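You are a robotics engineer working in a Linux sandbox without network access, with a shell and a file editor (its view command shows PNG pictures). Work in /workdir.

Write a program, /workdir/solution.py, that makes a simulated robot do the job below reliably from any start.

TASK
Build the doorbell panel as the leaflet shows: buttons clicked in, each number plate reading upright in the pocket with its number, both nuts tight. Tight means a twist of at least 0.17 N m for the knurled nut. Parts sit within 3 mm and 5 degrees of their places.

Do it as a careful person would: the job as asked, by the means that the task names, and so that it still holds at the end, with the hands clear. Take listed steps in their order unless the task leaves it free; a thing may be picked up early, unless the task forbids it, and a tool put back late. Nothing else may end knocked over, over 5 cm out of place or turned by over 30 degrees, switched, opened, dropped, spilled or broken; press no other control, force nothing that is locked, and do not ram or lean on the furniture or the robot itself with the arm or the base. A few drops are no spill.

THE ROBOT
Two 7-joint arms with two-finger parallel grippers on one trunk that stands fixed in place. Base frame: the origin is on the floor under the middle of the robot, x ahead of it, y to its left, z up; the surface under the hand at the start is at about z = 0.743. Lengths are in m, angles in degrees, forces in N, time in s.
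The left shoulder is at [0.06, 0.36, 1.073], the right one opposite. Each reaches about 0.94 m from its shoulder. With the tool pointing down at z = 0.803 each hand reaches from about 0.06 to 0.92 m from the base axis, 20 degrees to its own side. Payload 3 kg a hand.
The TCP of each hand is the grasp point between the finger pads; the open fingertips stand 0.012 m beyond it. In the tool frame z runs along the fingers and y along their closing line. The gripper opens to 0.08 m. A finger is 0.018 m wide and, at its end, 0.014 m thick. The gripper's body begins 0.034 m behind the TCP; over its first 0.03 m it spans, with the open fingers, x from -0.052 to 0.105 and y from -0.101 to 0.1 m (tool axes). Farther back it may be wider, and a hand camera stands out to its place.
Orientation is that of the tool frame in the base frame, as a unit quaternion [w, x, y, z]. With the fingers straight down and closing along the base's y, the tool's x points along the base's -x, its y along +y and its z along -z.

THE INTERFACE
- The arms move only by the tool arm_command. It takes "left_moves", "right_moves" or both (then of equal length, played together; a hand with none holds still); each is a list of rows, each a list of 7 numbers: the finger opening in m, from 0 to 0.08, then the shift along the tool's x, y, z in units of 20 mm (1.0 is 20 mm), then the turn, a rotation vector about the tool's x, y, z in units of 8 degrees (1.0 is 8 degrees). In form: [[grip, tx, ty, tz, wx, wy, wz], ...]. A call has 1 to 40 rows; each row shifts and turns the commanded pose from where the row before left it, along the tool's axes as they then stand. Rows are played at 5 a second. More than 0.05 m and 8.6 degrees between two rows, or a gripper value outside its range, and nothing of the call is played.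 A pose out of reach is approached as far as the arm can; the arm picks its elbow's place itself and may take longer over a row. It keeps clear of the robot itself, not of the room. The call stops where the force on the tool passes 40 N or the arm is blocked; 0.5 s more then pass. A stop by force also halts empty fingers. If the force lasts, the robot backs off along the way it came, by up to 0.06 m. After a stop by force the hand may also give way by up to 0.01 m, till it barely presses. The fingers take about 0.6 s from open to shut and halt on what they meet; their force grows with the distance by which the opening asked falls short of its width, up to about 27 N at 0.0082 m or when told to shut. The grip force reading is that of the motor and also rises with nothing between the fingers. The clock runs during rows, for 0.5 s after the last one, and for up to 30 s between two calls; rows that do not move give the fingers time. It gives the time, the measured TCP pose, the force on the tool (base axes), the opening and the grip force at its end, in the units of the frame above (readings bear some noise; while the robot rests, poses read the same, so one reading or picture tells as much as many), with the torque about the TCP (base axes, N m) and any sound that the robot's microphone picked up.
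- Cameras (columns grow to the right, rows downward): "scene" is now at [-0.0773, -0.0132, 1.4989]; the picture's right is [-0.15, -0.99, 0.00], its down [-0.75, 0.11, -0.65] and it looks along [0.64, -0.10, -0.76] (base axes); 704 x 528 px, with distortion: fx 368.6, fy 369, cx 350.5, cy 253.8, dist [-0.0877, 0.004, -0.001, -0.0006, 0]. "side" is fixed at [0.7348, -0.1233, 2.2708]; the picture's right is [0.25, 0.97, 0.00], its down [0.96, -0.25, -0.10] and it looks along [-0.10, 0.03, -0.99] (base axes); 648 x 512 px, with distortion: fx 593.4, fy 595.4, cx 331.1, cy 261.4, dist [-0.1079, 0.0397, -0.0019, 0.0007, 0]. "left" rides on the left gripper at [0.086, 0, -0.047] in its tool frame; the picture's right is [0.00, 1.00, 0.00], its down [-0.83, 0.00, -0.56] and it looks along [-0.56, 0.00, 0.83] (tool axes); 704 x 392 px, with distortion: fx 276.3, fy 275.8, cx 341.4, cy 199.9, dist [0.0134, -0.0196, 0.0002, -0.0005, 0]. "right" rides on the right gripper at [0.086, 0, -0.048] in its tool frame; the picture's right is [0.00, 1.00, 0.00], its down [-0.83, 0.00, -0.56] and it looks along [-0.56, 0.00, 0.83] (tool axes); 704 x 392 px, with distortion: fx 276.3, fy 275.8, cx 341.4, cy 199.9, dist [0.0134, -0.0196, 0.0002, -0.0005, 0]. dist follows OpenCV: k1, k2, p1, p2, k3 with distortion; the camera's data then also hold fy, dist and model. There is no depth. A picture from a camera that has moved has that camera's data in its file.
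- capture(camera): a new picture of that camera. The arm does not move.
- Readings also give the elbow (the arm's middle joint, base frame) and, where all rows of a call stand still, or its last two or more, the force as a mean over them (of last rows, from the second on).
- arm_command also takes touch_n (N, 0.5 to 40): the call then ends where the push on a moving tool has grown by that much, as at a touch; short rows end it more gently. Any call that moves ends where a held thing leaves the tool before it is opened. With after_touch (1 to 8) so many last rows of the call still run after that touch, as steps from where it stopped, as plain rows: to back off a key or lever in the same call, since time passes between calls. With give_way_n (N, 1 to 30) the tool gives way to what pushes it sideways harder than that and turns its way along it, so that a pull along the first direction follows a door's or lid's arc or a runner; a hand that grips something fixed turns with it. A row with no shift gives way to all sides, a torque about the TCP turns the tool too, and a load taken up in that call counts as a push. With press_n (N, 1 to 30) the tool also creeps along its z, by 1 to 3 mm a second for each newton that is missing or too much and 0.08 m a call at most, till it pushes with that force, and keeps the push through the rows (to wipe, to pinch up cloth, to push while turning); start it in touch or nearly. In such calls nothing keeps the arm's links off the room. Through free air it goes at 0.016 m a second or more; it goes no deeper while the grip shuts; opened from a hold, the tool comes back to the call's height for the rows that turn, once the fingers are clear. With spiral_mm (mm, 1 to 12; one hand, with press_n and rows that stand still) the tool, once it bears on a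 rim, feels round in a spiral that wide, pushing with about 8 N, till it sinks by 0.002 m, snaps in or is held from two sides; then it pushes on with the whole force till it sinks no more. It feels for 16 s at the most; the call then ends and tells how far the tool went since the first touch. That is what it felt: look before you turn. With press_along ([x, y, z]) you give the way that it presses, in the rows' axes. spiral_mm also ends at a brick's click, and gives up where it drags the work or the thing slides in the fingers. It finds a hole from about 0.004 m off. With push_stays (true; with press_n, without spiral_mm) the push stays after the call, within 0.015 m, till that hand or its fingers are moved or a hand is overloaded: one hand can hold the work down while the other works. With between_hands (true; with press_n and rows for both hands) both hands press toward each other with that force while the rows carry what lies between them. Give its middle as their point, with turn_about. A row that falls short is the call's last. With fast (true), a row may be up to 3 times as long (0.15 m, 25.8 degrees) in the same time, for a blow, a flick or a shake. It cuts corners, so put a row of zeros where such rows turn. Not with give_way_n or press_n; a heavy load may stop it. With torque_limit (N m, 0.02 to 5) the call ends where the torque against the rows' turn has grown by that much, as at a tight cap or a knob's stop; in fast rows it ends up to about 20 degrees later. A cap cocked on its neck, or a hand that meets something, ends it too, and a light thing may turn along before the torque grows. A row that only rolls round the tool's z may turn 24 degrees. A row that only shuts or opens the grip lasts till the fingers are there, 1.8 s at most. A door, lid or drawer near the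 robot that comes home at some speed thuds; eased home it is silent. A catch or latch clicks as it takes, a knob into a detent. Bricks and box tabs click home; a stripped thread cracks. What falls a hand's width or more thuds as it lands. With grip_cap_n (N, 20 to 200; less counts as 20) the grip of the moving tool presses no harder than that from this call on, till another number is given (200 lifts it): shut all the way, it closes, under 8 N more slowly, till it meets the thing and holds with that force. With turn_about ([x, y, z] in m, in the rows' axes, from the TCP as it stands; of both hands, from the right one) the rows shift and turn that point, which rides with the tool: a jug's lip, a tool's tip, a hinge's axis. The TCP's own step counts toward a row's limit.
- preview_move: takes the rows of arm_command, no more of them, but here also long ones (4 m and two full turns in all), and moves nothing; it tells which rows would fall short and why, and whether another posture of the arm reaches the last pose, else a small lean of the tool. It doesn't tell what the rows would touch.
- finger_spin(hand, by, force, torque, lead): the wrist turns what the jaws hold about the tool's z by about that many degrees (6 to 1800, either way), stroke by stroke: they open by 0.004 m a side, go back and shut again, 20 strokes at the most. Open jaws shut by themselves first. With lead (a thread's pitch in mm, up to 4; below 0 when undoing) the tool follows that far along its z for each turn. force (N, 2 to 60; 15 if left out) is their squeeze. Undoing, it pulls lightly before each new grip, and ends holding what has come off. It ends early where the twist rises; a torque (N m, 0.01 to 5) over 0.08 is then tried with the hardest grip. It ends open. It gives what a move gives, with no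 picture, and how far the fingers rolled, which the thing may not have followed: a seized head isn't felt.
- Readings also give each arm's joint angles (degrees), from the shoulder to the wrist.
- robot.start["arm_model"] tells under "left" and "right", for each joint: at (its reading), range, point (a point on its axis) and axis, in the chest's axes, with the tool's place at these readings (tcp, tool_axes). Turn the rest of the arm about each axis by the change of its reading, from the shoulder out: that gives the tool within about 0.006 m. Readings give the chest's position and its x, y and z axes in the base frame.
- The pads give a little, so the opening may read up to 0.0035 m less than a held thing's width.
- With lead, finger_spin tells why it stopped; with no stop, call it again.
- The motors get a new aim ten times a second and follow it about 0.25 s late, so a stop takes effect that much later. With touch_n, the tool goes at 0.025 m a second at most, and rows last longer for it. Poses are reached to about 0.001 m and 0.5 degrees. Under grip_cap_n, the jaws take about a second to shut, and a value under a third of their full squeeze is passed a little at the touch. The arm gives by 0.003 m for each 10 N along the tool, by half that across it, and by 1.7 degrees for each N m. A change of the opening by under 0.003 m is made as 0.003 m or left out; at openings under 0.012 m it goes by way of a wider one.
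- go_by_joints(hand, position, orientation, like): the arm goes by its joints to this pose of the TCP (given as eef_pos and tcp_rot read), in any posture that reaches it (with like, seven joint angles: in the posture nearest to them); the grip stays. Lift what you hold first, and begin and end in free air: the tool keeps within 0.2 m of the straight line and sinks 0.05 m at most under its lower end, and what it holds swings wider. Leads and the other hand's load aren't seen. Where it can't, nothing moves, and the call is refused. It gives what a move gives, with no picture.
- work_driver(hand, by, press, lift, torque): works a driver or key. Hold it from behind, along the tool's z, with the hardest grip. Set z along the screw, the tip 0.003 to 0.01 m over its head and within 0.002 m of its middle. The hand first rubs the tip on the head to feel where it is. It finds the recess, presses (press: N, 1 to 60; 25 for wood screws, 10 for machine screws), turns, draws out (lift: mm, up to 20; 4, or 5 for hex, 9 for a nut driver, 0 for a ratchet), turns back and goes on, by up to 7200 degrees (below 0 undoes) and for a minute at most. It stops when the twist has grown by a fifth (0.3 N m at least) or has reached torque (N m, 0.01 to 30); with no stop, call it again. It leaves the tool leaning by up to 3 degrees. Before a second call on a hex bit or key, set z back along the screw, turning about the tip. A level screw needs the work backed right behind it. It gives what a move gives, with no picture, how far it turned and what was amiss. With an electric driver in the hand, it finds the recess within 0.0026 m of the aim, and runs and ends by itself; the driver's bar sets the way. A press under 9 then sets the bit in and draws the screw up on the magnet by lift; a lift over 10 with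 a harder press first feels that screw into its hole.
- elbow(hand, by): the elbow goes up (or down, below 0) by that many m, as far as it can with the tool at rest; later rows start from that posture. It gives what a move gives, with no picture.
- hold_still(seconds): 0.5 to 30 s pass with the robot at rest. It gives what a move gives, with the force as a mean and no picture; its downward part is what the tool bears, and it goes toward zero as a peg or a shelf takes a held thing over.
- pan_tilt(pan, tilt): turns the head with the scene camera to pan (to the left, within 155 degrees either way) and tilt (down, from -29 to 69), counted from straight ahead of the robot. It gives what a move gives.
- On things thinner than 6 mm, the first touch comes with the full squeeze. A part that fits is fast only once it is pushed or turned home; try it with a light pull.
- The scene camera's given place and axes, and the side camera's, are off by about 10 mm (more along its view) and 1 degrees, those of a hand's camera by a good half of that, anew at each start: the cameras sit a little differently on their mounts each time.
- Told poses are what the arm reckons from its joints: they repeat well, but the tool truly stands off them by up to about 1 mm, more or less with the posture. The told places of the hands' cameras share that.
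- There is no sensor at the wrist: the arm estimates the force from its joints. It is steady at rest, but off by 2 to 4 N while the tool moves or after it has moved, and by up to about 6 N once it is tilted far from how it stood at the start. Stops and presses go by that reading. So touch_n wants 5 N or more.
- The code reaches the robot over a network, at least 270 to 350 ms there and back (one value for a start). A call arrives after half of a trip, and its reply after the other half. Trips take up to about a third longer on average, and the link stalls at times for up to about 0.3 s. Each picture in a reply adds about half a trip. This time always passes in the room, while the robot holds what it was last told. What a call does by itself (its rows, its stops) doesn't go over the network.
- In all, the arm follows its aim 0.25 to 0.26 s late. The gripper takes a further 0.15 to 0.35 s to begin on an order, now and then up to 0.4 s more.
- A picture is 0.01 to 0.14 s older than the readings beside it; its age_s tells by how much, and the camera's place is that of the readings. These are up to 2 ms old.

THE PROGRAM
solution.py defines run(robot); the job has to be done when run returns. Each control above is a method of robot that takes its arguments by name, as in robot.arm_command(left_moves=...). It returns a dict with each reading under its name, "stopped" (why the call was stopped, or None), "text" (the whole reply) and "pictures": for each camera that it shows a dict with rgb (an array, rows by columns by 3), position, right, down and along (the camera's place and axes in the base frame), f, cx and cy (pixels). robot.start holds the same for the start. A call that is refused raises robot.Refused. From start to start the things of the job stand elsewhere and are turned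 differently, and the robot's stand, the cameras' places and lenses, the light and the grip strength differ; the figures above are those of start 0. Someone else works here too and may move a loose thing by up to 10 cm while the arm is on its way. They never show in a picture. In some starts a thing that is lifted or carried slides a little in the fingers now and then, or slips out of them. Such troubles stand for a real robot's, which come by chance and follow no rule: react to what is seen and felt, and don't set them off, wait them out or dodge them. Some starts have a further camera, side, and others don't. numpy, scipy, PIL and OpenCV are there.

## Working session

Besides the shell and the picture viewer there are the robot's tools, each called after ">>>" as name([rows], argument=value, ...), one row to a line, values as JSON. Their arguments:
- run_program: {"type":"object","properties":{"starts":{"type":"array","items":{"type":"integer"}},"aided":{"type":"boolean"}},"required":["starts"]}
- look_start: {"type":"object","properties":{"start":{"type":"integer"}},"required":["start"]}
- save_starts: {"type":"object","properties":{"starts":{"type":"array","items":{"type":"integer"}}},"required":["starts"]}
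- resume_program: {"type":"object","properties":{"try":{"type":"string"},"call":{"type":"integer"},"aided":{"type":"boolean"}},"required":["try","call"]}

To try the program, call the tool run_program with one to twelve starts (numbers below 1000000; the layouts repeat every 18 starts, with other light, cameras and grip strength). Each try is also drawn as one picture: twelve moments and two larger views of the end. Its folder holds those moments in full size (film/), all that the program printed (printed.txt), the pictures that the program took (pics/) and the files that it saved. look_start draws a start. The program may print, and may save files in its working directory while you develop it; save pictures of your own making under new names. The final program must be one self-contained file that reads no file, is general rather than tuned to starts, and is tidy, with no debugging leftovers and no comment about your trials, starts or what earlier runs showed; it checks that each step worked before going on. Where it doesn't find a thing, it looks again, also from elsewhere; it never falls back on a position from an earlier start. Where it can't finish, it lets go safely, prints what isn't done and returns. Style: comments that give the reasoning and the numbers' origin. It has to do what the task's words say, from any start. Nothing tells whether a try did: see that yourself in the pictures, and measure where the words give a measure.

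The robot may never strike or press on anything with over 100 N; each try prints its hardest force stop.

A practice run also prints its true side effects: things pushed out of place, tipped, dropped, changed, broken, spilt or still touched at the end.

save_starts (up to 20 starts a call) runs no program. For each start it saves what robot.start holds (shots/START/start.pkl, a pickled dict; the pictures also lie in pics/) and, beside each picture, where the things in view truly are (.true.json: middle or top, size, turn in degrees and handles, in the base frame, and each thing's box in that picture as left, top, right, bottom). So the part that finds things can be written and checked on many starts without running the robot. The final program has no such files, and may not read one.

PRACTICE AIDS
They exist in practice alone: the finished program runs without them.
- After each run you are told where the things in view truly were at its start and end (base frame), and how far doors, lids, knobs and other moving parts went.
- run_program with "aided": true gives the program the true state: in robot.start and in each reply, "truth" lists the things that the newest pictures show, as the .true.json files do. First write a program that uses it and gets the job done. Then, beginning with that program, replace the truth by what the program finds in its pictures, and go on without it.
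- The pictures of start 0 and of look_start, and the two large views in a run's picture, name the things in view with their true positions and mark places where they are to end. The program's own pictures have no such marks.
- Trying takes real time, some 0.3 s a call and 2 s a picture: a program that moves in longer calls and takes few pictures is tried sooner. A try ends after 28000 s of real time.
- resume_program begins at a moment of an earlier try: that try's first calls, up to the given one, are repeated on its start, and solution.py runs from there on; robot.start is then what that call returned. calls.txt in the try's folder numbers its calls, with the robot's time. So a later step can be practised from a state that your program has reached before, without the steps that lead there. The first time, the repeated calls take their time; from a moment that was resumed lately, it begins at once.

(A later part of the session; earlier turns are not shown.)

>>> run_program(starts=[9,15,34,32,1,22,25,11,30,40,67,24], aided=true)

```text
start 9: the program ran to its end; ended at 1688 s after 657 calls; force stops 0; side effects: none; picture: runs/025_start9/film.png
truly, at the start (base frame, m): round speaker middle [0.776, -0.231, 0.752], turned 58.0 degrees; number plate middle [0.774, -0.061, 0.752], turned 100.0 degrees; number plate middle [0.817, -0.017, 0.752], turned -84.0 degrees; number plate middle [0.616, -0.121, 0.752], turned -110.0 degrees; number plate middle [0.667, -0.065, 0.752], turned -78.0 degrees; number plate middle [0.685, -0.171, 0.752], turned 152.0 degrees; number plate middle [0.872, -0.073, 0.752], turned -80.0 degrees; number plate middle [0.678, -0.296, 0.743], turned -36.0 degrees; number plate middle [0.867, -0.003, 0.752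], turned 115.0 degrees; face plate middle [0.594, 0.468, 0.756], turned -84.0 degrees; bell button middle [0.727, 0.53, 0.754], turned 85.0 degrees; bell button middle [0.713, 0.613, 0.754], turned 67.0 degrees; bell button middle [0.705, 0.458, 0.754], turned -51.0 degrees; bell button middle [0.718, 0.396, 0.754], turned -81.0 degrees; bell button middle [0.811, 0.544, 0.754], turned 154.0 degrees; bell button middle [0.693, 0.522, 0.754], turned -174.0 degrees
truly, at the end (base frame, m): round speaker middle [0.755, 0.264, 0.776], turned 111.0 degrees; number plate middle [0.782, 0.188, 0.776], turned -83.0 degrees; number plate middle [0.747, 0.183, 0.776], turned -83.0 degrees; number plate middle [0.711, 0.179, 0.776], turned -83.0 degrees; number plate middle [0.675, 0.175, 0.776], turned -83.0 degrees; number plate middle [0.794, 0.095, 0.776], turned -83.0 degrees; number plate middle [0.757, 0.091, 0.776], turned -83.0 degrees; number plate middle [0.722, 0.086, 0.776], turned -83.0 degrees; number plate middle [0.686, 0.083, 0.776], turned -84.0 degrees; face plate middle [0.729, 0.174, 0.786], turned -83.0 degrees; bell button middle [0.789, 0.132, 0.778], turned 48.0 degrees; bell button middle [0.718, 0.124, 0.778], turned 28.0 degrees; bell button middle [0.743, 0.221, 0.778], turned -6.0 degrees; bell button middle [0.778, 0.225, 0.778], turned -101.0 degrees; bell button middle [0.753, 0.128, 0.778], turned 115.0 degrees; bell button middle [0.671, 0.213, 0.778], turned 168.0 degrees
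real 2963 cpu 85 sim 1688 calls 657

start 15: the program ran to its end; ended at 1625 s after 649 calls; force stops 0; side effects: none; picture: runs/025_start15/film.png
truly, at the start (base frame, m): round speaker middle [0.774, -0.234, 0.766], turned -137.0 degrees; number plate middle [0.689, -0.366, 0.757], turned -152.0 degrees; number plate middle [0.676, -0.127, 0.766], turned 93.0 degrees; number plate middle [0.822, -0.374, 0.757], turned -9.0 degrees; number plate middle [0.756, -0.107, 0.766], turned -120.0 degrees; number plate middle [0.605, -0.286, 0.766], turned -68.0 degrees; number plate middle [0.855, -0.242, 0.766], turned -39.0 degrees; number plate middle [0.607, -0.215, 0.766], turned -112.0 degrees; number plate middle [0.815, -0.147, 0.766], turned -112.0 degrees; face plate middle [0.63, 0.396, 0.77], turned -90.0 degrees; bell button middle [0.812, 0.41, 0.768], turned 52.0 degrees; bell button middle [0.782, 0.451, 0.768], turned 47.0 degrees; bell button middle [0.81, 0.361, 0.768], turned 134.0 degrees; bell button middle [0.741, 0.303, 0.768], turned 160.0 degrees; bell button middle [0.855, 0.446, 0.768], turned -66.0 degrees; bell button middle [0.742, 0.519, 0.768], turned 65.0 degrees
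truly, at the end (base frame, m): round speaker middle [0.771, 0.177, 0.79], turned -96.0 degrees; number plate middle [0.79, 0.097, 0.79], turned -90.0 degrees; number plate middle [0.754, 0.097, 0.79], turned -90.0 degrees; number plate middle [0.718, 0.096, 0.79], turned -90.0 degrees; number plate middle [0.681, 0.097, 0.79], turned -90.0 degrees; number plate middle [0.791, 0.005, 0.79], turned -90.0 degrees; number plate middle [0.754, 0.004, 0.79], turned -90.0 degrees; number plate middle [0.719, 0.004, 0.79], turned -90.0 degrees; number plate middle [0.682, 0.004, 0.79], turned -89.0 degrees; face plate middle [0.736, 0.089, 0.8], turned -89.0 degrees; bell button middle [0.681, 0.135, 0.792], turned 22.0 degrees; bell button middle [0.754, 0.042, 0.792], turned 5.0 degrees; bell button middle [0.717, 0.135, 0.792], turned 116.0 degrees; bell button middle [0.789, 0.135, 0.792], turned 75.0 degrees; bell button middle [0.718, 0.042, 0.792], turned -109.0 degrees; bell button middle [0.682, 0.042, 0.792], turned 25.0 degrees
real 2925 cpu 99 sim 1625 calls 649

start 34: the program ran to its end; ended at 84 s after 44 calls; force stops 0; side effects: none; picture: runs/025_start34/film.png
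truly, at the start (base frame, m): round speaker middle [0.531, -0.142, 0.756], turned -85.0 degrees; number plate middle [0.772, -0.308, 0.755], turned -99.0 degrees; number plate middle [0.647, -0.103, 0.756], turned 103.0 degrees; number plate middle [0.598, -0.298, 0.756], turned 24.0 degrees; number plate middle [0.601, -0.193, 0.756], turned 83.0 degrees; number plate middle [0.677, -0.178, 0.756], turned 125.0 degrees; number plate middle [0.73, -0.244, 0.756], turned 90.0 degrees; number plate middle [0.68, -0.315, 0.754], turned -129.0 degrees; number plate middle [0.8, -0.124, 0.756], turned -23.0 degrees; face plate middle [0.541, 0.398, 0.76], turned -85.0 degrees; bell button middle [0.648, 0.544, 0.757], turned 76.0 degrees; bell button middle [0.762, 0.487, 0.757], turned 39.0 degrees; bell button middle [0.717, 0.615, 0.748], turned 46.0 degrees; bell button middle [0.754, 0.58, 0.747], turned 2.0 degrees; bell button middle [0.706, 0.479, 0.757], turned 20.0 degrees; bell button middle [0.637, 0.472, 0.757], turned -101.0 degrees
truly, at the end (base frame, m): round speaker middle [0.531, -0.142, 0.756], turned -85.0 degrees; number plate middle [0.772, -0.308, 0.755], turned -99.0 degrees; number plate middle [0.647, -0.103, 0.756], turned 103.0 degrees; number plate middle [0.598, -0.298, 0.756], turned 24.0 degrees; number plate middle [0.601, -0.193, 0.756], turned 83.0 degrees; number plate middle [0.677, -0.178, 0.756], turned 125.0 degrees; number plate middle [0.73, -0.244, 0.756], turned 90.0 degrees; number plate middle [0.68, -0.315, 0.754], turned -129.0 degrees; number plate middle [0.8, -0.124, 0.756], turned -23.0 degrees; face plate middle [0.541, 0.398, 0.76], turned -85.0 degrees; bell button middle [0.648, 0.544, 0.757], turned 76.0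 degrees; bell button middle [0.762, 0.487, 0.757], turned 39.0 degrees; bell button middle [0.717, 0.615, 0.748], turned 46.0 degrees; bell button middle [0.754, 0.58, 0.747], turned 2.0 degrees; bell button middle [0.706, 0.479, 0.757], turned 20.0 degrees; bell button middle [0.637, 0.472, 0.757], turned -101.0 degrees
e == "right" else np.roll(SURVEY, 6, 0)), BENCH)
    ~~~~~~~~~~~~~~~~~~~~~^^^^^^^^^^^^^^^^^^^^^^^^^^^^^^^^^^^^^^^^^^^^^^^^^^^^^^^^^^^^^^^^^^^^^^^^^^^^^^^^^^^^^^^^
  File "solution.py", line 948, in search
    places = [place for place in likely_places(shape, views, raster)
                                 ~~~~~~~~~~~~~^^^^^^^^^^^^^^^^^^^^^^
  File "solution.py", line 866, in likely_places
    return raster[peaks][np.argsort(-heat[peaks])]
           ~~~~~~^^^^^^^
IndexError: boolean index did not match indexed array along axis 0; size of axis is 252 but size of corresponding boolean axis is 4

real 171 cpu 29 sim 83 calls 44

start 32: the program ran to its end; ended at 1540 s after 619 calls; force stops 0; side effects: none; picture: runs/025_start32/film.png
truly, at the start (base frame, m): round speaker middle [0.464, -0.102, 0.762], turned -83.0 degrees; number plate middle [0.676, -0.156, 0.762], turned 147.0 degrees; number plate middle [0.665, -0.039, 0.762], turned 144.0 degrees; number plate middle [0.683, -0.311, 0.753], turned -121.0 degrees; number plate middle [0.53, -0.133, 0.762], turned 177.0 degrees; number plate middle [0.745, -0.23, 0.762], turned 108.0 degrees; number plate middle [0.575, -0.269, 0.762], turned 61.0 degrees; number plate middle [0.601, -0.066, 0.762], turned -57.0 degrees; number plate middle [0.75, -0.141, 0.762], turned 173.0 degrees; face plate middle [0.456, 0.438, 0.766], turned -83.0 degrees; bell button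 middle [0.597, 0.563, 0.763], turned 85.0 degrees; bell button middle [0.645, 0.486, 0.763], turned -175.0 degrees; bell button middle [0.802, 0.483, 0.754], turned -71.0 degrees; bell button middle [0.615, 0.446, 0.763], turned -177.0 degrees; bell button middle [0.569, 0.614, 0.753], turned 8.0 degrees; bell button middle [0.576, 0.52, 0.763], turned 18.0 degrees
truly, at the end (base frame, m): round speaker middle [0.62, 0.236, 0.786], turned -45.0 degrees; number plate middle [0.647, 0.159, 0.786], turned -83.0 degrees; number plate middle [0.612, 0.155, 0.786], turned -83.0 degrees; number plate middle [0.576, 0.151, 0.786], turned -84.0 degrees; number plate middle [0.54, 0.147, 0.786], turned -84.0 degrees; number plate middle [0.658, 0.066, 0.786], turned -83.0 degrees; number plate middle [0.623, 0.063, 0.786], turned -83.0 degrees; number plate middle [0.586, 0.058, 0.786], turned -83.0 degrees; number plate middle [0.551, 0.054, 0.786], turned -83.0 degrees; face plate middle [0.594, 0.144, 0.796], turned -83.0 degrees; bell button middle [0.654, 0.104, 0.787], turned 45.0 degrees; bell button middle [0.572, 0.188, 0.787], turned 150.0 degrees; bell button middle [0.618, 0.1, 0.787], turned -101.0 degrees; bell button middle [0.607, 0.193, 0.787], turned -148.0 degrees; bell button middle [0.582, 0.096, 0.787], turned -40.0 degrees; bell button middle [0.536, 0.184, 0.787], turned -24.0 degrees
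real 2794 cpu 70 sim 1540 calls 619

start 1: the program ran to its end; ended at 1520 s after 606 calls; force stops 0; side effects: none; picture: runs/025_start1/film.png
truly, at the start (base frame, m): round speaker middle [0.5, -0.307, 0.752], turned -8.0 degrees; number plate middle [0.785, -0.395, 0.752], turned 63.0 degrees; number plate middle [0.66, -0.262, 0.752], turned 102.0 degrees; number plate middle [0.754, -0.234, 0.752], turned 179.0 degrees; number plate middle [0.566, -0.201, 0.752], turned 13.0 degrees; number plate middle [0.588, -0.309, 0.752], turned -110.0 degrees; number plate middle [0.707, -0.362, 0.752], turned -91.0 degrees; number plate middle [0.508, -0.416, 0.752], turned 115.0 degrees; number plate middle [0.653, -0.361, 0.752], turned 14.0 degrees; face plate middle [0.501, 0.293, 0.756], turned -84.0 degrees; bell button middle [0.706, 0.423, 0.754], turned 146.0 degrees; bell button middle [0.713, 0.353, 0.754], turned -19.0 degrees; bell button middle [0.732, 0.472, 0.743], turned -54.0 degrees; bell button middle [0.709, 0.311, 0.754], turned 99.0 degrees; bell button middle [0.616, 0.329, 0.754], turned -10.0 degrees; bell button middle [0.667, 0.44, 0.754], turned 67.0 degrees
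truly, at the end (base frame, m): round speaker middle [0.664, 0.09, 0.776], turned 25.0 degrees; number plate middle [0.689, 0.012, 0.776], turned -84.0 degrees; number plate middle [0.654, 0.009, 0.776], turned -84.0 degrees; number plate middle [0.618, 0.005, 0.776], turned -84.0 degrees; number plate middle [0.582, 0.001, 0.776], turned -85.0 degrees; number plate middle [0.699, -0.08, 0.776], turned -84.0 degrees; number plate middle [0.663, -0.084, 0.776], turned -84.0 degrees; number plate middle [0.627, -0.088, 0.776], turned -84.0 degrees; number plate middle [0.591, -0.092, 0.776], turned -84.0 degrees; face plate middle [0.637, -0.001, 0.786], turned -84.0 degrees; bell button middle [0.66, -0.046, 0.778], turned 98.0 degrees; bell button middle [0.695, -0.043, 0.778], turned -51.0 degrees; bell button middle [0.588, -0.054, 0.778], turned 88.0 degrees; bell button middle [0.579, 0.039, 0.778], turned 49.0 degrees; bell button middle [0.614, 0.043, 0.778], turned -28.0 degrees; bell button middle [0.624, -0.05, 0.778], turned 14.0 degrees
real 2775 cpu 61 sim 1520 calls 606

start 22: the program ran to its end; ended at 751 s after 381 calls; force stops 0; side effects: none; picture: runs/025_start22/film.png
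truly, at the start (base frame, m): round speaker middle [0.442, -0.099, 0.759], turned -174.0 degrees; number plate middle [0.65, -0.095, 0.759], turned 79.0 degrees; number plate middle [0.695, -0.269, 0.759], turned -170.0 degrees; number plate middle [0.721, -0.188, 0.759], turned 29.0 degrees; number plate middle [0.443, -0.182, 0.759], turned 23.0 degrees; number plate middle [0.506, -0.295, 0.759], turned -104.0 degrees; number plate middle [0.721, -0.073, 0.759], turned 162.0 degrees; number plate middle [0.449, -0.292, 0.759], turned 178.0 degrees; number plate middle [0.67, -0.361, 0.75], turned -46.0 degrees; face plate middle [0.465, 0.416, 0.763], turned -87.0 degrees; bell button middle [0.631, 0.437, 0.76], turned -112.0 degrees; bell button middle [0.688, 0.512, 0.76], turned -28.0 degrees; bell button middle [0.689, 0.397, 0.76], turned -48.0 degrees; bell button middle [0.571, 0.38, 0.76], turned 48.0 degrees; bell button middle [0.643, 0.471, 0.76], turned -120.0 degrees; bell button middle [0.571, 0.563, 0.76], turned 129.0 degrees
truly, at the end (base frame, m): round speaker middle [0.618, 0.205, 0.783], turned -156.0 degrees; number plate middle [0.65, -0.095, 0.759], turned 79.0 degrees; number plate middle [0.695, -0.269, 0.759], turned -170.0 degrees; number plate middle [0.721, -0.188, 0.759], turned 29.0 degrees; number plate middle [0.443, -0.182, 0.759], turned 23.0 degrees; number plate middle [0.506, -0.295, 0.759], turned -104.0 degrees; number plate middle [0.721, -0.073, 0.759], turned 162.0 degrees; number plate middle [0.449, -0.292, 0.759], turned 178.0 degrees; number plate middle [0.67, -0.361, 0.75], turned -46.0 degrees; face plate middle [0.465, 0.416, 0.763], turned -87.0 degrees; bell button middle [0.53, 0.158, 0.785], turned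 -168.0 degrees; bell button middle [0.607, 0.069, 0.785], turned -70.0 degrees; bell button middle [0.566, 0.16, 0.785], turned -82.0 degrees; bell button middle [0.638, 0.163, 0.785], turned -1.0 degrees; bell button middle [0.643, 0.071, 0.785], turned -148.0 degrees; bell button middle [0.571, 0.067, 0.785], turned 76.0 degrees
Stopped: the button is nowhere to be seen. Not fitted: button, plate 1, plate 2, plate 3, plate 4, plate 5, plate 6, plate 7, plate 8, face plate, nut, nut.
real 1105 cpu 40 sim 750 calls 381

start 25: the program ran to its end; ended at 1322 s after 518 calls; force stops 0; side effects: none; picture: runs/025_start25/film.png
truly, at the start (base frame, m): round speaker middle [0.468, -0.359, 0.754], turned 72.0 degrees; number plate middle [0.642, -0.36, 0.754], turned -102.0 degrees; number plate middle [0.591, -0.307, 0.754], turned 126.0 degrees; number plate middle [0.538, -0.282, 0.754], turned 103.0 degrees; number plate middle [0.695, -0.25, 0.754], turned 82.0 degrees; number plate middle [0.69, -0.364, 0.754], turned 90.0 degrees; number plate middle [0.708, -0.437, 0.754], turned 145.0 degrees; number plate middle [0.523, -0.471, 0.745], turned 69.0 degrees; number plate middle [0.444, -0.45, 0.75], turned 46.0 degrees; face plate middle [0.551, 0.283, 0.758], turned -93.0 degrees; bell button middle [0.767, 0.356, 0.755], turned -18.0 degrees; bell button middle [0.665, 0.329, 0.755], turned 46.0 degrees; bell button middle [0.698, 0.222, 0.755], turned -123.0 degrees; bell button middle [0.748, 0.229, 0.755], turned -134.0 degrees; bell button middle [0.74, 0.411, 0.755], turned -95.0 degrees; bell button middle [0.679, 0.365, 0.755], turned 0.0 degrees
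truly, at the end (base frame, m): round speaker middle [0.679, 0.056, 0.778], turned 97.0 degrees; number plate middle [0.693, -0.025, 0.778], turned -93.0 degrees; number plate middle [0.657, -0.022, 0.778], turned -93.0 degrees; number plate middle [0.621, -0.02, 0.778], turned -93.0 degrees; number plate middle [0.585, -0.019, 0.778], turned -93.0 degrees; number plate middle [0.688, -0.117, 0.778], turned -93.0 degrees; number plate middle [0.652, -0.116, 0.778], turned -93.0 degrees; number plate middle [0.616, -0.113, 0.778], turned -93.0 degrees; number plate middle [0.58, -0.112, 0.778], turned -93.0 degrees; face plate middle [0.64, -0.03, 0.788], turned -93.0 degrees; bell button middle [0.618, -0.076, 0.779], turned -41.0 degrees; bell button middle [0.587, 0.019, 0.779], turned -5.0 degrees; bell button middle [0.659, 0.015, 0.779], turned -68.0 degrees; bell button middle [0.623, 0.017, 0.779], turned -153.0 degrees; bell button middle [0.582, -0.074, 0.779], turned -130.0 degrees; bell button middle [0.654, -0.078, 0.779], turned -29.0 degrees
real 2397 cpu 42 sim 1322 calls 518

start 11: the program ran to its end; ended at 868 s after 423 calls; force stops 0; side effects: none; picture: runs/025_start11/film.png
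truly, at the start (base frame, m): round speaker middle [0.417, -0.288, 0.752], turned -87.0 degrees; number plate middle [0.476, -0.521, 0.743], turned -95.0 degrees; number plate middle [0.525, -0.288, 0.752], turned -93.0 degrees; number plate middle [0.655, -0.391, 0.752], turned -29.0 degrees; number plate middle [0.446, -0.436, 0.752], turned 125.0 degrees; number plate middle [0.414, -0.524, 0.743], turned 45.0 degrees; number plate middle [0.607, -0.308, 0.752], turned 124.0 degrees; number plate middle [0.579, -0.395, 0.752], turned -85.0 degrees; number plate middle [0.586, -0.472, 0.752], turned -163.0 degrees; face plate middle [0.511, 0.254, 0.756], turned -96.0 degrees; bell button middle [0.619, 0.277, 0.754], turned -127.0 degrees; bell button middle [0.657, 0.356, 0.754], turned 119.0 degrees; bell button middle [0.727, 0.157, 0.754], turned 151.0 degrees; bell button middle [0.675, 0.224, 0.754], turned 2.0 degrees; bell button middle [0.725, 0.36, 0.754], turned -73.0 degrees; bell button middle [0.669, 0.269, 0.754], turned 147.0 degrees
truly, at the end (base frame, m): round speaker middle [0.628, 0.022, 0.776], turned -60.0 degrees; number plate middle [0.639, -0.06, 0.776], turned -96.0 degrees; number plate middle [0.603, -0.057, 0.776], turned -96.0 degrees; number plate middle [0.566, -0.053, 0.776], turned -96.0 degrees; number plate middle [0.53, -0.05, 0.776], turned -95.0 degrees; number plate middle [0.414, -0.524, 0.743], turned 45.0 degrees; number plate middle [0.607, -0.308, 0.752], turned 124.0 degrees; number plate middle [0.579, -0.395, 0.752], turned -85.0 degrees; number plate middle [0.586, -0.472, 0.752], turned -163.0 degrees; face plate middle [0.511, 0.254, 0.756], turned -96.0 degrees; bell button middle [0.57, -0.015, 0.778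], turned -152.0 degrees; bell button middle [0.597, -0.111, 0.778], turned 81.0 degrees; bell button middle [0.642, -0.023, 0.778], turned 136.0 degrees; bell button middle [0.606, -0.019, 0.778], turned 55.0 degrees; bell button middle [0.561, -0.108, 0.778], turned -114.0 degrees; bell button middle [0.535, -0.011, 0.778], turned 121.0 degrees
Stopped: the right arm finds no clear way. Not fitted: plate 5, plate 6, plate 7, plate 8, face plate, nut, nut.
real 1363 cpu 57 sim 868 calls 423

start 30: the program ran to its end; ended at 1569 s after 617 calls; force stops 2, the hardest at 40 N; side effects: none; picture: runs/025_start30/film.png
truly, at the start (base frame, m): round speaker middle [0.396, -0.16, 0.752], turned 60.0 degrees; number plate middle [0.552, -0.428, 0.743], turned -142.0 degrees; number plate middle [0.619, -0.363, 0.752], turned -76.0 degrees; number plate middle [0.68, -0.256, 0.752], turned 76.0 degrees; number plate middle [0.601, -0.269, 0.752], turned -148.0 degrees; number plate middle [0.557, -0.16, 0.752], turned -175.0 degrees; number plate middle [0.711, -0.172, 0.752], turned -120.0 degrees; number plate middle [0.444, -0.355, 0.752], turned -150.0 degrees; number plate middle [0.49, -0.239, 0.752], turned -165.0 degrees; face plate middle [0.499, 0.342, 0.756], turned -92.0 degrees; bell button middle [0.732, 0.477, 0.754], turned -113.0 degrees; bell button middle [0.655, 0.364, 0.754], turned -126.0 degrees; bell button middle [0.666, 0.315, 0.754], turned -61.0 degrees; bell button middle [0.711, 0.246, 0.754], turned 96.0 degrees; bell button middle [0.692, 0.419, 0.754], turned -92.0 degrees; bell button middle [0.649, 0.414, 0.754], turned 163.0 degrees
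truly, at the end (base frame, m): round speaker middle [0.633, 0.119, 0.776], turned 80.0 degrees; number plate middle [0.648, 0.038, 0.776], turned -92.0 degrees; number plate middle [0.612, 0.039, 0.776], turned -92.0 degrees; number plate middle [0.577, 0.04, 0.776], turned -91.0 degrees; number plate middle [0.541, 0.04, 0.776], turned -91.0 degrees; number plate middle [0.646, -0.055, 0.776], turned -92.0 degrees; number plate middle [0.61, -0.054, 0.776], turned -92.0 degrees; number plate middle [0.574, -0.053, 0.776], turned -91.0 degrees; number plate middle [0.538, -0.053, 0.776], turned -91.0 degrees; face plate middle [0.594, 0.031, 0.786], turned -91.0 degrees; bell button middle [0.576, -0.015, 0.778], turned -156.0 degrees; bell button middle [0.578, 0.078, 0.778], turned -154.0 degrees; bell button middle [0.614, 0.077, 0.778], turned 23.0 degrees; bell button middle [0.65, 0.076, 0.778], turned 68.0 degrees; bell button middle [0.612, -0.016, 0.778], turned -122.0 degrees; bell button middle [0.542, 0.079, 0.778], turned 119.0 degrees
real 2781 cpu 60 sim 1569 calls 617

start 40: the program ran to its end; ended at 1545 s after 636 calls; force stops 0; side effects: none; picture: runs/025_start40/film.png
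truly, at the start (base frame, m): round speaker middle [0.344, -0.154, 0.766], turned -174.0 degrees; number plate middle [0.553, -0.15, 0.766], turned 79.0 degrees; number plate middle [0.598, -0.324, 0.766], turned -170.0 degrees; number plate middle [0.624, -0.243, 0.766], turned 29.0 degrees; number plate middle [0.346, -0.237, 0.766], turned 23.0 degrees; number plate middle [0.409, -0.35, 0.766], turned -104.0 degrees; number plate middle [0.624, -0.128, 0.766], turned 162.0 degrees; number plate middle [0.352, -0.347, 0.766], turned 178.0 degrees; number plate middle [0.573, -0.416, 0.757], turned -46.0 degrees; face plate middle [0.368, 0.361, 0.77], turned -87.0 degrees; bell button middle [0.533, 0.381, 0.768], turned -112.0 degrees; bell button middle [0.59, 0.456, 0.768], turned -28.0 degrees; bell button middle [0.592, 0.341, 0.768], turned -48.0 degrees; bell button middle [0.474, 0.325, 0.768], turned 48.0 degrees; bell button middle [0.546, 0.416, 0.768], turned -120.0 degrees; bell button middle [0.474, 0.507, 0.768], turned 129.0 degrees
truly, at the end (base frame, m): round speaker middle [0.521, 0.149, 0.79], turned -169.0 degrees; number plate middle [0.543, 0.07, 0.79], turned -87.0 degrees; number plate middle [0.507, 0.068, 0.79], turned -87.0 degrees; number plate middle [0.471, 0.066, 0.79], turned -87.0 degrees; number plate middle [0.435, 0.064, 0.79], turned -87.0 degrees; number plate middle [0.548, -0.023, 0.79], turned -87.0 degrees; number plate middle [0.512, -0.025, 0.79], turned -87.0 degrees; number plate middle [0.476, -0.027, 0.79], turned -87.0 degrees; number plate middle [0.439, -0.028, 0.79], turned -87.0 degrees; face plate middle [0.49, 0.059, 0.8], turned -87.0 degrees; bell button middle [0.433, 0.102, 0.792], turned -169.0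 degrees; bell button middle [0.51, 0.013, 0.792], turned -77.0 degrees; bell button middle [0.469, 0.104, 0.792], turned -79.0 degrees; bell button middle [0.541, 0.108, 0.792], turned 28.0 degrees; bell button middle [0.546, 0.015, 0.792], turned -175.0 degrees; bell button middle [0.474, 0.011, 0.792], turned 63.0 degrees
real 2842 cpu 69 sim 1545 calls 636

start 67: the program ran to its end; ended at 97 s after 45 calls; force stops 0; side effects: none; picture: runs/025_start67/film.png
truly, at the start (base frame, m): round speaker middle [0.265, -0.582, 0.753], turned 74.0 degrees; number plate middle [0.248, -0.892, 0.747], turned 162.0 degrees; number plate middle [0.316, -0.687, 0.753], turned 144.0 degrees; number plate middle [0.422, -0.827, 0.753], turned 84.0 degrees; number plate middle [0.19, -0.657, 0.753], turned 64.0 degrees; number plate middle [0.355, -0.756, 0.753], turned 104.0 degrees; number plate middle [0.174, -0.809, 0.75], turned 7.0 degrees; number plate middle [0.254, -0.738, 0.753], turned 108.0 degrees; number plate middle [0.301, -0.927, 0.75], turned -97.0 degrees; face plate middle [0.645, -0.254, 0.757], turned -133.0 degrees; bell button middle [0.787, -0.273, 0.754], turned -64.0 degrees; bell button middle [0.837, -0.217, 0.743], turned -43.0 degrees; bell button middle [0.783, -0.429, 0.754], turned 154.0 degrees; bell button middle [0.734, -0.377, 0.754], turned 20.0 degrees; bell button middle [0.837, -0.382, 0.754], turned -171.0 degrees; bell button middle [0.787, -0.322, 0.754], turned 131.0 degrees
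truly, at the end (base frame, m): round speaker middle [0.265, -0.582, 0.753], turned 74.0 degrees; number plate middle [0.248, -0.892, 0.747], turned 162.0 degrees; number plate middle [0.316, -0.687, 0.753], turned 144.0 degrees; number plate middle [0.422, -0.827, 0.753], turned 84.0 degrees; number plate middle [0.19, -0.657, 0.753], turned 64.0 degrees; number plate middle [0.355, -0.756, 0.753], turned 104.0 degrees; number plate middle [0.174, -0.809, 0.75], turned 7.0 degrees; number plate middle [0.254, -0.738, 0.753], turned 108.0 degrees; number plate middle [0.301, -0.927, 0.75], turned -97.0 degrees; face plate middle [0.645, -0.254, 0.757], turned -133.0 degrees; bell button middle [0.787, -0.273, 0.754], turned -64.0 degrees; bell button middle [0.837, -0.217, 0.743], turned -43.0 degrees; bell button middle [0.783, -0.429, 0.754], turned 154.0 degrees; bell button middle [0.734, -0.377, 0.754], turned 20.0 degrees; bell button middle [0.837, -0.382, 0.754], turned -171.0 degrees; bell button middle [0.787, -0.322, 0.754], turned 131.0 degrees
e == "right" else np.roll(SURVEY, 6, 0)), BENCH)
    ~~~~~~~~~~~~~~~~~~~~~^^^^^^^^^^^^^^^^^^^^^^^^^^^^^^^^^^^^^^^^^^^^^^^^^^^^^^^^^^^^^^^^^^^^^^^^^^^^^^^^^^^^^^^^
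  File "solution.py", line 948, in search
    places = [place for place in likely_places(shape, views, raster)
                                 ~~~~~~~~~~~~~^^^^^^^^^^^^^^^^^^^^^^
  File "solution.py", line 866, in likely_places
    return raster[peaks][np.argsort(-heat[peaks])]
           ~~~~~~^^^^^^^
IndexError: boolean index did not match indexed array along axis 0; size of axis is 252 but size of corresponding boolean axis is 4

real 183 cpu 30 sim 97 calls 45

start 24: the program ran to its end; ended at 1722 s after 684 calls; force stops 0; side effects: none; picture: runs/025_start24/film.png
truly, at the start (base frame, m): round speaker middle [0.62, -0.293, 0.748], turned 92.0 degrees; number plate middle [0.53, -0.201, 0.748], turned -90.0 degrees; number plate middle [0.69, -0.253, 0.748], turned 83.0 degrees; number plate middle [0.737, -0.362, 0.748], turned -96.0 degrees; number plate middle [0.613, -0.223, 0.748], turned -79.0 degrees; number plate middle [0.815, -0.276, 0.748], turned 101.0 degrees; number plate middle [0.575, -0.474, 0.739], turned -2.0 degrees; number plate middle [0.544, -0.291, 0.748], turned -160.0 degrees; number plate middle [0.669, -0.386, 0.748], turned -114.0 degrees; face plate middle [0.555, 0.311, 0.752], turned -85.0 degrees; bell button middle [0.702, 0.387, 0.75], turned -22.0 degrees; bell button middle [0.661, 0.336, 0.75], turned -99.0 degrees; bell button middle [0.793, 0.414, 0.739], turned 95.0 degrees; bell button middle [0.688, 0.264, 0.75], turned -10.0 degrees; bell button middle [0.718, 0.445, 0.75], turned -86.0 degrees; bell button middle [0.742, 0.351, 0.75], turned -85.0 degrees
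truly, at the end (base frame, m): round speaker middle [0.713, 0.104, 0.772], turned 116.0 degrees; number plate middle [0.738, 0.026, 0.772], turned -85.0 degrees; number plate middle [0.702, 0.023, 0.772], turned -85.0 degrees; number plate middle [0.667, 0.019, 0.772], turned -85.0 degrees; number plate middle [0.63, 0.016, 0.772], turned -85.0 degrees; number plate middle [0.747, -0.067, 0.772], turned -85.0 degrees; number plate middle [0.711, -0.07, 0.772], turned -85.0 degrees; number plate middle [0.675, -0.073, 0.772], turned -85.0 degrees; number plate middle [0.639, -0.076, 0.772], turned -85.0 degrees; face plate middle [0.685, 0.013, 0.782], turned -85.0 degrees; bell button middle [0.707, -0.032, 0.774], turned -51.0 degrees; bell button middle [0.627, 0.054, 0.774], turned -129.0 degrees; bell button middle [0.635, -0.039, 0.774], turned 174.0 degrees; bell button middle [0.735, 0.064, 0.774], turned -46.0 degrees; bell button middle [0.671, -0.035, 0.774], turned -132.0 degrees; bell button middle [0.743, -0.029, 0.774], turned -115.0 degrees
real 3139 cpu 79 sim 1722 calls 684
```

```bash
cd /workdir; python3 dev/report.py 025 | cut -c1-520; cat src/20_view.py | sed -n 1,150p
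```

```text
025_start1 snaps 8  |0 !speaker slipped out of fingers@83 slip6.5 |11 slip0.0 |14 !plate 6 slipped out of fingers@418 |17 slip-0.5 slip3.5 |18 spin1070 spin1060 TW+55 |19 spin1070 spin1070 TW+27
025_start9 snaps 8  |10 !plate 2 has been moved@317 !plate 2 isn't where it was@322 |17 slip0.0 slip0.5 |18 spin1170 spin1051 TW+15 |19 spin1150 spin1071 TW+2
025_start11 snaps 8  |2 !button slipped out of fingers@119 !button has been moved@131 !button isn't where it was@136 |5 slip0.0 |13 NOWAY here 0.023 there 0.004@386 !right arm finds no clear way@386 NOWAY here 0.046 there 0.004@390 !right arm finds no clear way@390 NOWAY here 0.018 there 0.004@394 !right arm finds no clear way@394 NOWAY here 0.024 there 0.004@398 !right arm finds no clear way@398 NOWAY here 0.046 there 0.004@402 !right arm finds no clear way@402 NOWAY here 0.018 there 0.004@406 !right arm finds no 
025_start15 snaps 8  |3 slip0.0 |13 !plate 5 has been moved@397 !plate 5 isn't where it was@402 |17 slip1.0 |18 spin1170 spin1064 TW+4 |19 spin1060 spin1060 TW+53
025_start22 snaps 7  |0 !speaker has been moved@79 !speaker isn't where it was@84 |8 !button slipped out of fingers@256
025_start24 snaps 8  |8 !button has been moved@321 !button isn't where it was@326 |13 slip-0.5 sp1.5>-0.5 |14 P(0.3,0.5,-0.0) slip0.0 sp1.5>-0.2 |15 P(0.1,0.4,0.0) |16 slip0.0 |17 slip0.0 |18 spin1050 spin1050 TW+79 |19 !nut has been moved@623 spin1070 spin1070 TW+34
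025_start25 snaps 8  |13 slip-1.5 |17 slip0.0 |18 spin1060 spin1060 TW+32 |19 spin1080 spin1080 TW+23
025_start30 snaps 8  |1 slip-0.5 |2 F40@129 !button doesn't sit in its place@137 P(-0.2,-0.1,-0.0) |17 slip0.5 F40@478 |18 spin1170 spin1170 TW+1 |19 !nut slipped out of fingers@546 spin1080 spin1080 TW+34
025_start32 snaps 8  |17 slip0.0 slip0.0 |18 spin1180 spin1180 TW+7 |19 spin1070 spin1070 TW+67
025_start34 snaps 0  |-1 NOWAY here 0.082 there 0.084@44 look_at the right arm finds @44 NOWAY here 0.082 there 0.101@44 look_at the right arm finds @44 NOWAY here 0.082 there 0.097@44 look_at the right arm finds @44 NOWAY here 0.082 there 0.054@44 look_at the right arm finds @44 NOWAY here 0.082 there 0.049@44 look_at the right arm finds @44 NOWAY here 0.082 there 0.051@44 look_at the right arm finds @44 NOWAY here 0.082 there 0.023@44 look_at the right arm finds @44 NOWAY here 0.082 there 0.074@44 look_at the rig
025_start40 snaps 8  |0 !speaker has been moved@78 !speaker isn't where it was@83 |4 !button slipped out of fingers@176 |15 NOWAY here 0.078 there 0.020@453 look_at the left arm finds n@453 NOWAY here 0.021 there 0.021@455 look_at the left arm finds n@455 slip0.0 |17 slip4.0 |18 spin1070 spin1070 TW+32 |19 spin1080 spin1080 TW+15
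025_start67 snaps 0  |-1 NOWAY here 0.073 there -0.00@45 look_at the left arm finds n@45 NOWAY here 0.073 there -0.00@45 look_at the left arm finds n@45 NOWAY here 0.073 there -0.00@45 look_at the left arm finds n@45 NOWAY here 0.073 there -0.00@45 look_at the left arm finds n@45 NOWAY here 0.073 there -0.00@45 look_at the left arm finds n@45 NOWAY here 0.073 there -0.00@45 look_at the left arm finds n@45 NOWAY here 0.073 there -0.00@45 look_at the left arm finds n@45 NOWAY here 0.073 there -0.00@45 look_at the lef
# ======================================================================================
# Pictures
# ======================================================================================

def sample(image, pixels, interpolation=cv2.INTER_LINEAR):
    """The image's values at an array of pixel positions of any shape."""
    flat = pixels.reshape(-1, 2).astype(np.float32)
    count = len(flat)
    block = np.zeros((count // 1024 + 1, 1024, 2), np.float32)  # remap limits each side
    block.reshape(-1, 2)[:count] = flat
    values = cv2.remap(image, block, None, interpolation, borderMode=cv2.BORDER_CONSTANT)
    return values.reshape(-1, *image.shape[2:])[:count].reshape(pixels.shape[:-1] + image.shape[2:])


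def plane(low, high, step, z=0.0):
    """A level raster of points: rows run along y, columns along x."""
    x, y = np.meshgrid(np.arange(low[0], high[0] + step / 2, step),
                       np.arange(low[1], high[1] + step / 2, step))
    return np.stack([x, y, np.full_like(x, z)], -1)


def finger_blocks(gap):
    """Corners (tool frame) of each finger's pad and of the slanted stem behind it."""
    pad = [(0, TIP), (FINGER_THICKNESS, TIP), (0, -7 * MM), (FINGER_THICKNESS, -7 * MM)]
    stem = [(9 * MM, -5 * MM), (16 * MM, -5 * MM), (16 * MM, -24 * MM), (27 * MM, -24 * MM)]
    return [np.array([[x, side * (gap / 2 + y), z] for y, z in outline
                      for x in (-FINGER_HALF_WIDTH, FINGER_HALF_WIDTH)])
            for side in (-1, 1) for outline in (pad, stem)]


class View:
    """One picture and the camera that took it."""

    def __init__(self, picture):
        self.rgb = np.asarray(picture["rgb"], np.uint8)
        axes = np.array([picture["right"], picture["down"], picture["along"]]).T
        self.told = pose(picture["position"], Rotation.from_matrix(axes).as_matrix())
        self.camera = self.told
        self.focal = np.array([picture["f"], picture.get("fy", picture["f"])])
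        self.centre = np.array([picture["cx"], picture["cy"]]) - 0.5  # told from the corner
        self.distortion = np.array(picture.get("dist", np.zeros(5)), float)
        self.told_tool = self.tool = self.gap = self.cast = None  # known for a hand's picture
        self._usable = self._slopes = None

    @property
    def eye(self):
        return self.camera[:3, 3]

    def project(self, points):
        local = (points - self.eye) @ self.camera[:3, :3]
        depth = np.maximum(local[..., 2], 1e-4)
        x, y = local[..., 0] / depth, local[..., 1] / depth
        # The lens model folds back beyond the picture's corners, so it is frozen there.
        r2 = np.minimum(x * x + y * y, 2.6)
        k1, k2, p1, p2, k3 = self.distortion
        gain = 1 + r2 * (k1 + r2 * (k2 + r2 * k3)) + np.clip(2 * (p1 * y + p2 * x), -0.1, 0.1)
        return (np.stack([x * gain + p2 * r2, y * gain + p1 * r2], -1)
                * self.focal + self.centre)

    def rays(self, pixels):
        wanted = (pixels - self.centre) / self.focal
        flat = cv2.undistortPoints(wanted.reshape(-1, 1, 2), np.eye(3), self.distortion)
        flat = flat.reshape(pixels.shape)
        return unit(rotated(self.camera, np.concatenate([flat, np.ones_like(flat[..., :1])], -1)))

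    def on_level(self, rays, z):
        """Where the rays meet the level z."""
        return self.eye + rays * ((z - self.eye[2]) / np.minimum(rays[..., 2], -1e-3))[..., None]

    @property
    def usable(self):
        """Mask of the pixels that show neither the border nor the hand's own fingers."""
        if self._usable is None:
            self._usable = np.zeros(self.rgb.shape[:2], np.uint8)
            self._usable[3:-3, 3:-3] = 1
            if self.tool is not None:
                for block in finger_blocks(self.gap):
                    self.paint(self._usable, placed(self.tool, block), 0, margin=3)
        return self._usable

    def paint(self, mask, points, value, margin=0):
        """Fills the outline of a convex body in a mask."""
        pixels = np.clip(self.project(points), -3000, 3000)
        hull = cv2.convexHull(np.round(pixels).astype(np.int32))
        cv2.fillConvexPoly(mask, hull, value)
        if margin:
            cv2.polylines(mask, [hull], True, value, 2 * margin)

    def sees(self, points):
        return sample(self.usable, self.project(points), cv2.INTER_NEAREST) > 0

    def colours(self, points):
        return sample(self.rgb, self.project(points)).astype(np.float32)

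    def label_map(self):
        return label_pixels(self)

    def labels(self, points):
        return sample(self.label_map, self.project(points), cv2.INTER_NEAREST)

    def blank(self, points):
        """Takes a convex body out of the labels."""
        if self.sees(points).any():
            self.paint(self.label_map, points, 0, margin=2)

    @property
    def slopes(self):
        """Gradients of log colour across and down (times 10000), which don't depend on the light."""
        if self._slopes is None:
            logs = np.log(cv2.GaussianBlur(self.rgb.astype(np.float32), (0, 0), 0.8) + 20)
            self._slopes = [cv2.Sobel(logs, cv2.CV_32F, dx, 1 - dx, scale=1e4 / 8).astype(np.int16)
                            for dx in (1, 0)]
        return self._slopes

    def across(self, points, tangents):
        """Pixels of points on edges, and the unit normals of those edges in the picture."""
        pixels = self.project(points)
        along = unit(self.project(points + 0.2 * MM * tangents) - pixels)
        return pixels, np.stack([-along[..., 1], along[..., 0]], -1)

    def contrast(self, pixels, normals):
        """The colour gradient along the normals, less what runs across them."""
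        gx, gy = (sample(g, pixels) * np.float32(1e-4) for g in self.slopes)
        nx, ny = normals[..., :1].astype(np.float32), normals[..., 1:].astype(np.float32)
        return np.maximum(length(gx * nx + gy * ny) - length(gx * ny - gy * nx), 0)

    def snap(self, pixels, normals, reach):
        """Moves expected edge pixels along their normals onto the nearest strong edge.

        Returns the new pixels and their contrast.
        """
        steps = np.arange(-reach - 0.5, reach + 0.6, 0.5)
        line = pixels[:, None] + steps[:, None] * normals[:, None]
        strength = self.contrast(line, normals[:, None])
        peaks = (strength[:, 1:-1] >= strength[:, :-2]) & (strength[:, 1:-1] > strength[:, 2:])
        strength, steps = strength[:, 1:-1] * peaks, steps[1:-1]
        best = np.argmax(np.sqrt(strength) * np.exp(-(steps / reach) ** 2), 1)
        # The lens blurs in linear light: only there is the steepest point the true edge.
        near = steps[best][:, None] + np.arange(-2.0, 2.1, 0.25)
        line = pixels[:, None] + near[..., None] * normals[:, None]
        light = sample(self.rgb.astype(np.float32), line, cv2.INTER_CUBIC) ** 2
        slope = length(light[:, 2:] - light[:, :-2])
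        weight = np.maximum(slope - 0.7 * slope.max(1, keepdims=True), 0) + 1e-6
        offset = np.sum(weight * near[:, 1:-1], 1) / weight.sum(1)
        return pixels + offset[:, None] * normals, strength[np.arange(len(best)), best]


# ======================================================================================
# Finding the back panel, and calibrating a hand on it
```

```bash
cd /workdir && for s in 34 67; do echo "== $s"; grep -v "arm_command\|go_by" runs/025_start$s/trace.txt | cut -c1-330 | head -14; done
```

```text
== 34
[0 0s] panel 0.7540022134780884
[21 42s] calibrated left 10 [ -4.4694   1.7185  -3.9961   0.2583   0.2373 -18.9416  -3.3542  -1.1267   0.957   -3.5977  -4.0062   9.3542]
[25 48s] leaflet [-0.0423  0.2178  0.9866 -0.1631]
[44 83s] NOWAY here 0.082 there 0.084 spare -1.015 unreached at 0/17 [ 50.  80.   4.  18. -39.  96. -47.] | box15 0.084 row 0/1 sphere 34 at [0.12 0.01 0.12] from [-0.051  -0.0346  0.1058] to [0.025  0.0314 0.071 ] [ 50.  77.   3.  25. -38.  94. -45.] [array([34., 59.,  0., 59.,  0., 62., 30.]), array([ 55.,  67., -40.,  57.,  4
[44 83s] look_at the right arm finds no clear way
[44 83s] calibrated right 9 [-0.0928  0.4739 -0.2966  0.8162  0.2316 -7.1225 -1.4702  2.365   6.2038  1.8382 -1.0988  1.1302]
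[44 83s] NOWAY here 0.082 there 0.101 spare -1.015 unreached at 0/15 [ 50.  80.   4.  18. -39.  96. -47.] | box15 0.145 row 0/1 sphere 67 at [ 0.16 -0.03  0.17] from [-0.051  -0.0346  0.1058] to [ 0.25   -0.0864  0.1455] [ 50.  77.   3.  25. -38.  94. -45.] [array([ 19.,  26.,   0., 102.,   5.,  71.,  12.]), array([ 53.,  33., -
[44 83s] look_at the right arm finds no clear way
[44 83s] NOWAY here 0.082 there 0.097 spare -1.015 unreached at 0/15 [ 50.  80.   4.  18. -39.  96. -47.] | box5 0.091 row 0/1 sphere 3 at [ 0.4  -0.32  0.31] from [-0.051  -0.0346  0.1058] to [0.25   0.0636 0.1455] [ 50.  77.   3.  25. -38.  94. -45.] [array([ 16.,  65.,   0.,  35.,   4., 100.,  12.]), array([ 28.,  70., -40., 
[44 83s] look_at the right arm finds no clear way
[44 83s] NOWAY here 0.082 there 0.054 spare -1.015 unreached at 0/18 [ 50.  80.   4.  18. -39.  96. -47.] | box5 0.050 row 0/1 sphere 3 at [ 0.44 -0.32  0.27] from [-0.051  -0.0346  0.1058] to [0.2966 0.151  0.1437] [ 50.  77.   3.  25. -38.  94. -45.] [array([ 9., 63.,  0., 42., 16., 74.,  1.]), array([ 24.,  69., -40.,  39.,  
[44 83s] look_at the right arm finds no clear way
[44 83s] NOWAY here 0.082 there 0.049 spare -1.015 unreached at 0/17 [ 50.  80.   4.  18. -39.  96. -47.] | box5 0.065 row 0/1 sphere 3 at [ 0.43 -0.32  0.26] from [-0.051  -0.0346  0.1058] to [0.4034 0.151  0.1437] [ 50.  77.   3.  25. -38.  94. -45.] [array([  9.,  63.,   0.,  42., -15.,  77.,   8.]), array([ 24.,  68., -40., 
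[44 83s] look_at the right arm finds no clear way
== 67
[0 0s] panel 0.6189662218093872
[20 38s] calibrated right 10 [  5.0562  -0.8058  -7.436   -0.2344  -0.1772 -14.1392   2.9256   0.2201   7.4298   9.8193   0.1698  11.553 ]
[24 44s] leaflet [-0.122   0.1823  0.995  -0.0997]
[45 97s] calibrated left 0 [ 0.  0. -0.  0.  0. -0.  0.  0.  0.  0.  0. -0.]
[45 97s] NOWAY here 0.073 there -0.001 spare -0.004 box11 -0.001 row 13/14 sphere 32 at [-0.53 -0.35  0.34] | box11 -0.001 row 0/1 sphere 32 at [-0.53 -0.35  0.34] from [-0.0142 -0.0994  0.0931] to [-0.4508 -0.3043  0.266 ] [ 62.  82.   7.  34. -12.  16.  36.] [array([35., 19.,  0., 97., -0., 64., 35.]), array([ 69.,  24., -40.,
[45 97s] look_at the left arm finds no clear way
[45 97s] NOWAY here 0.073 there -0.001 spare -0.004 box11 -0.001 row 13/14 sphere 32 at [-0.53 -0.35  0.34] | box11 -0.001 row 0/1 sphere 32 at [-0.53 -0.35  0.34] from [-0.0142 -0.0994  0.0931] to [-0.4508 -0.3043  0.266 ] [ 62.  82.   7.  34. -12.  16.  36.] [array([35., 19.,  0., 97., -0., 64., 35.]), array([ 69.,  24., -40.,
[45 97s] look_at the left arm finds no clear way
[45 97s] NOWAY here 0.073 there -0.001 spare -0.004 box11 -0.001 row 13/14 sphere 32 at [-0.53 -0.35  0.34] | box11 -0.001 row 0/1 sphere 32 at [-0.53 -0.35  0.34] from [-0.0142 -0.0994  0.0931] to [-0.4508 -0.3043  0.266 ] [ 62.  82.   7.  34. -12.  16.  36.] [array([35., 19.,  0., 97., -0., 64., 35.]), array([ 69.,  24., -40.,
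[45 97s] look_at the left arm finds no clear way
[45 97s] NOWAY here 0.073 there -0.001 spare -0.004 box11 -0.001 row 13/14 sphere 32 at [-0.53 -0.35  0.34] | box11 -0.001 row 0/1 sphere 32 at [-0.53 -0.35  0.34] from [-0.0142 -0.0994  0.0931] to [-0.4508 -0.3043  0.266 ] [ 62.  82.   7.  34. -12.  16.  36.] [array([35., 19.,  0., 97., -0., 64., 35.]), array([ 69.,  24., -40.,
[45 97s] look_at the left arm finds no clear way
[45 97s] NOWAY here 0.073 there -0.001 spare -0.004 box11 -0.001 row 13/14 sphere 32 at [-0.53 -0.35  0.34] | box11 -0.001 row 0/1 sphere 32 at [-0.53 -0.35  0.34] from [-0.0142 -0.0994  0.0931] to [-0.4508 -0.3043  0.266 ] [ 62.  82.   7.  34. -12.  16.  36.] [array([35., 19.,  0., 97., -0., 64., 35.]), array([ 69.,  24., -40.,
[45 97s] look_at the left arm finds no clear way
```

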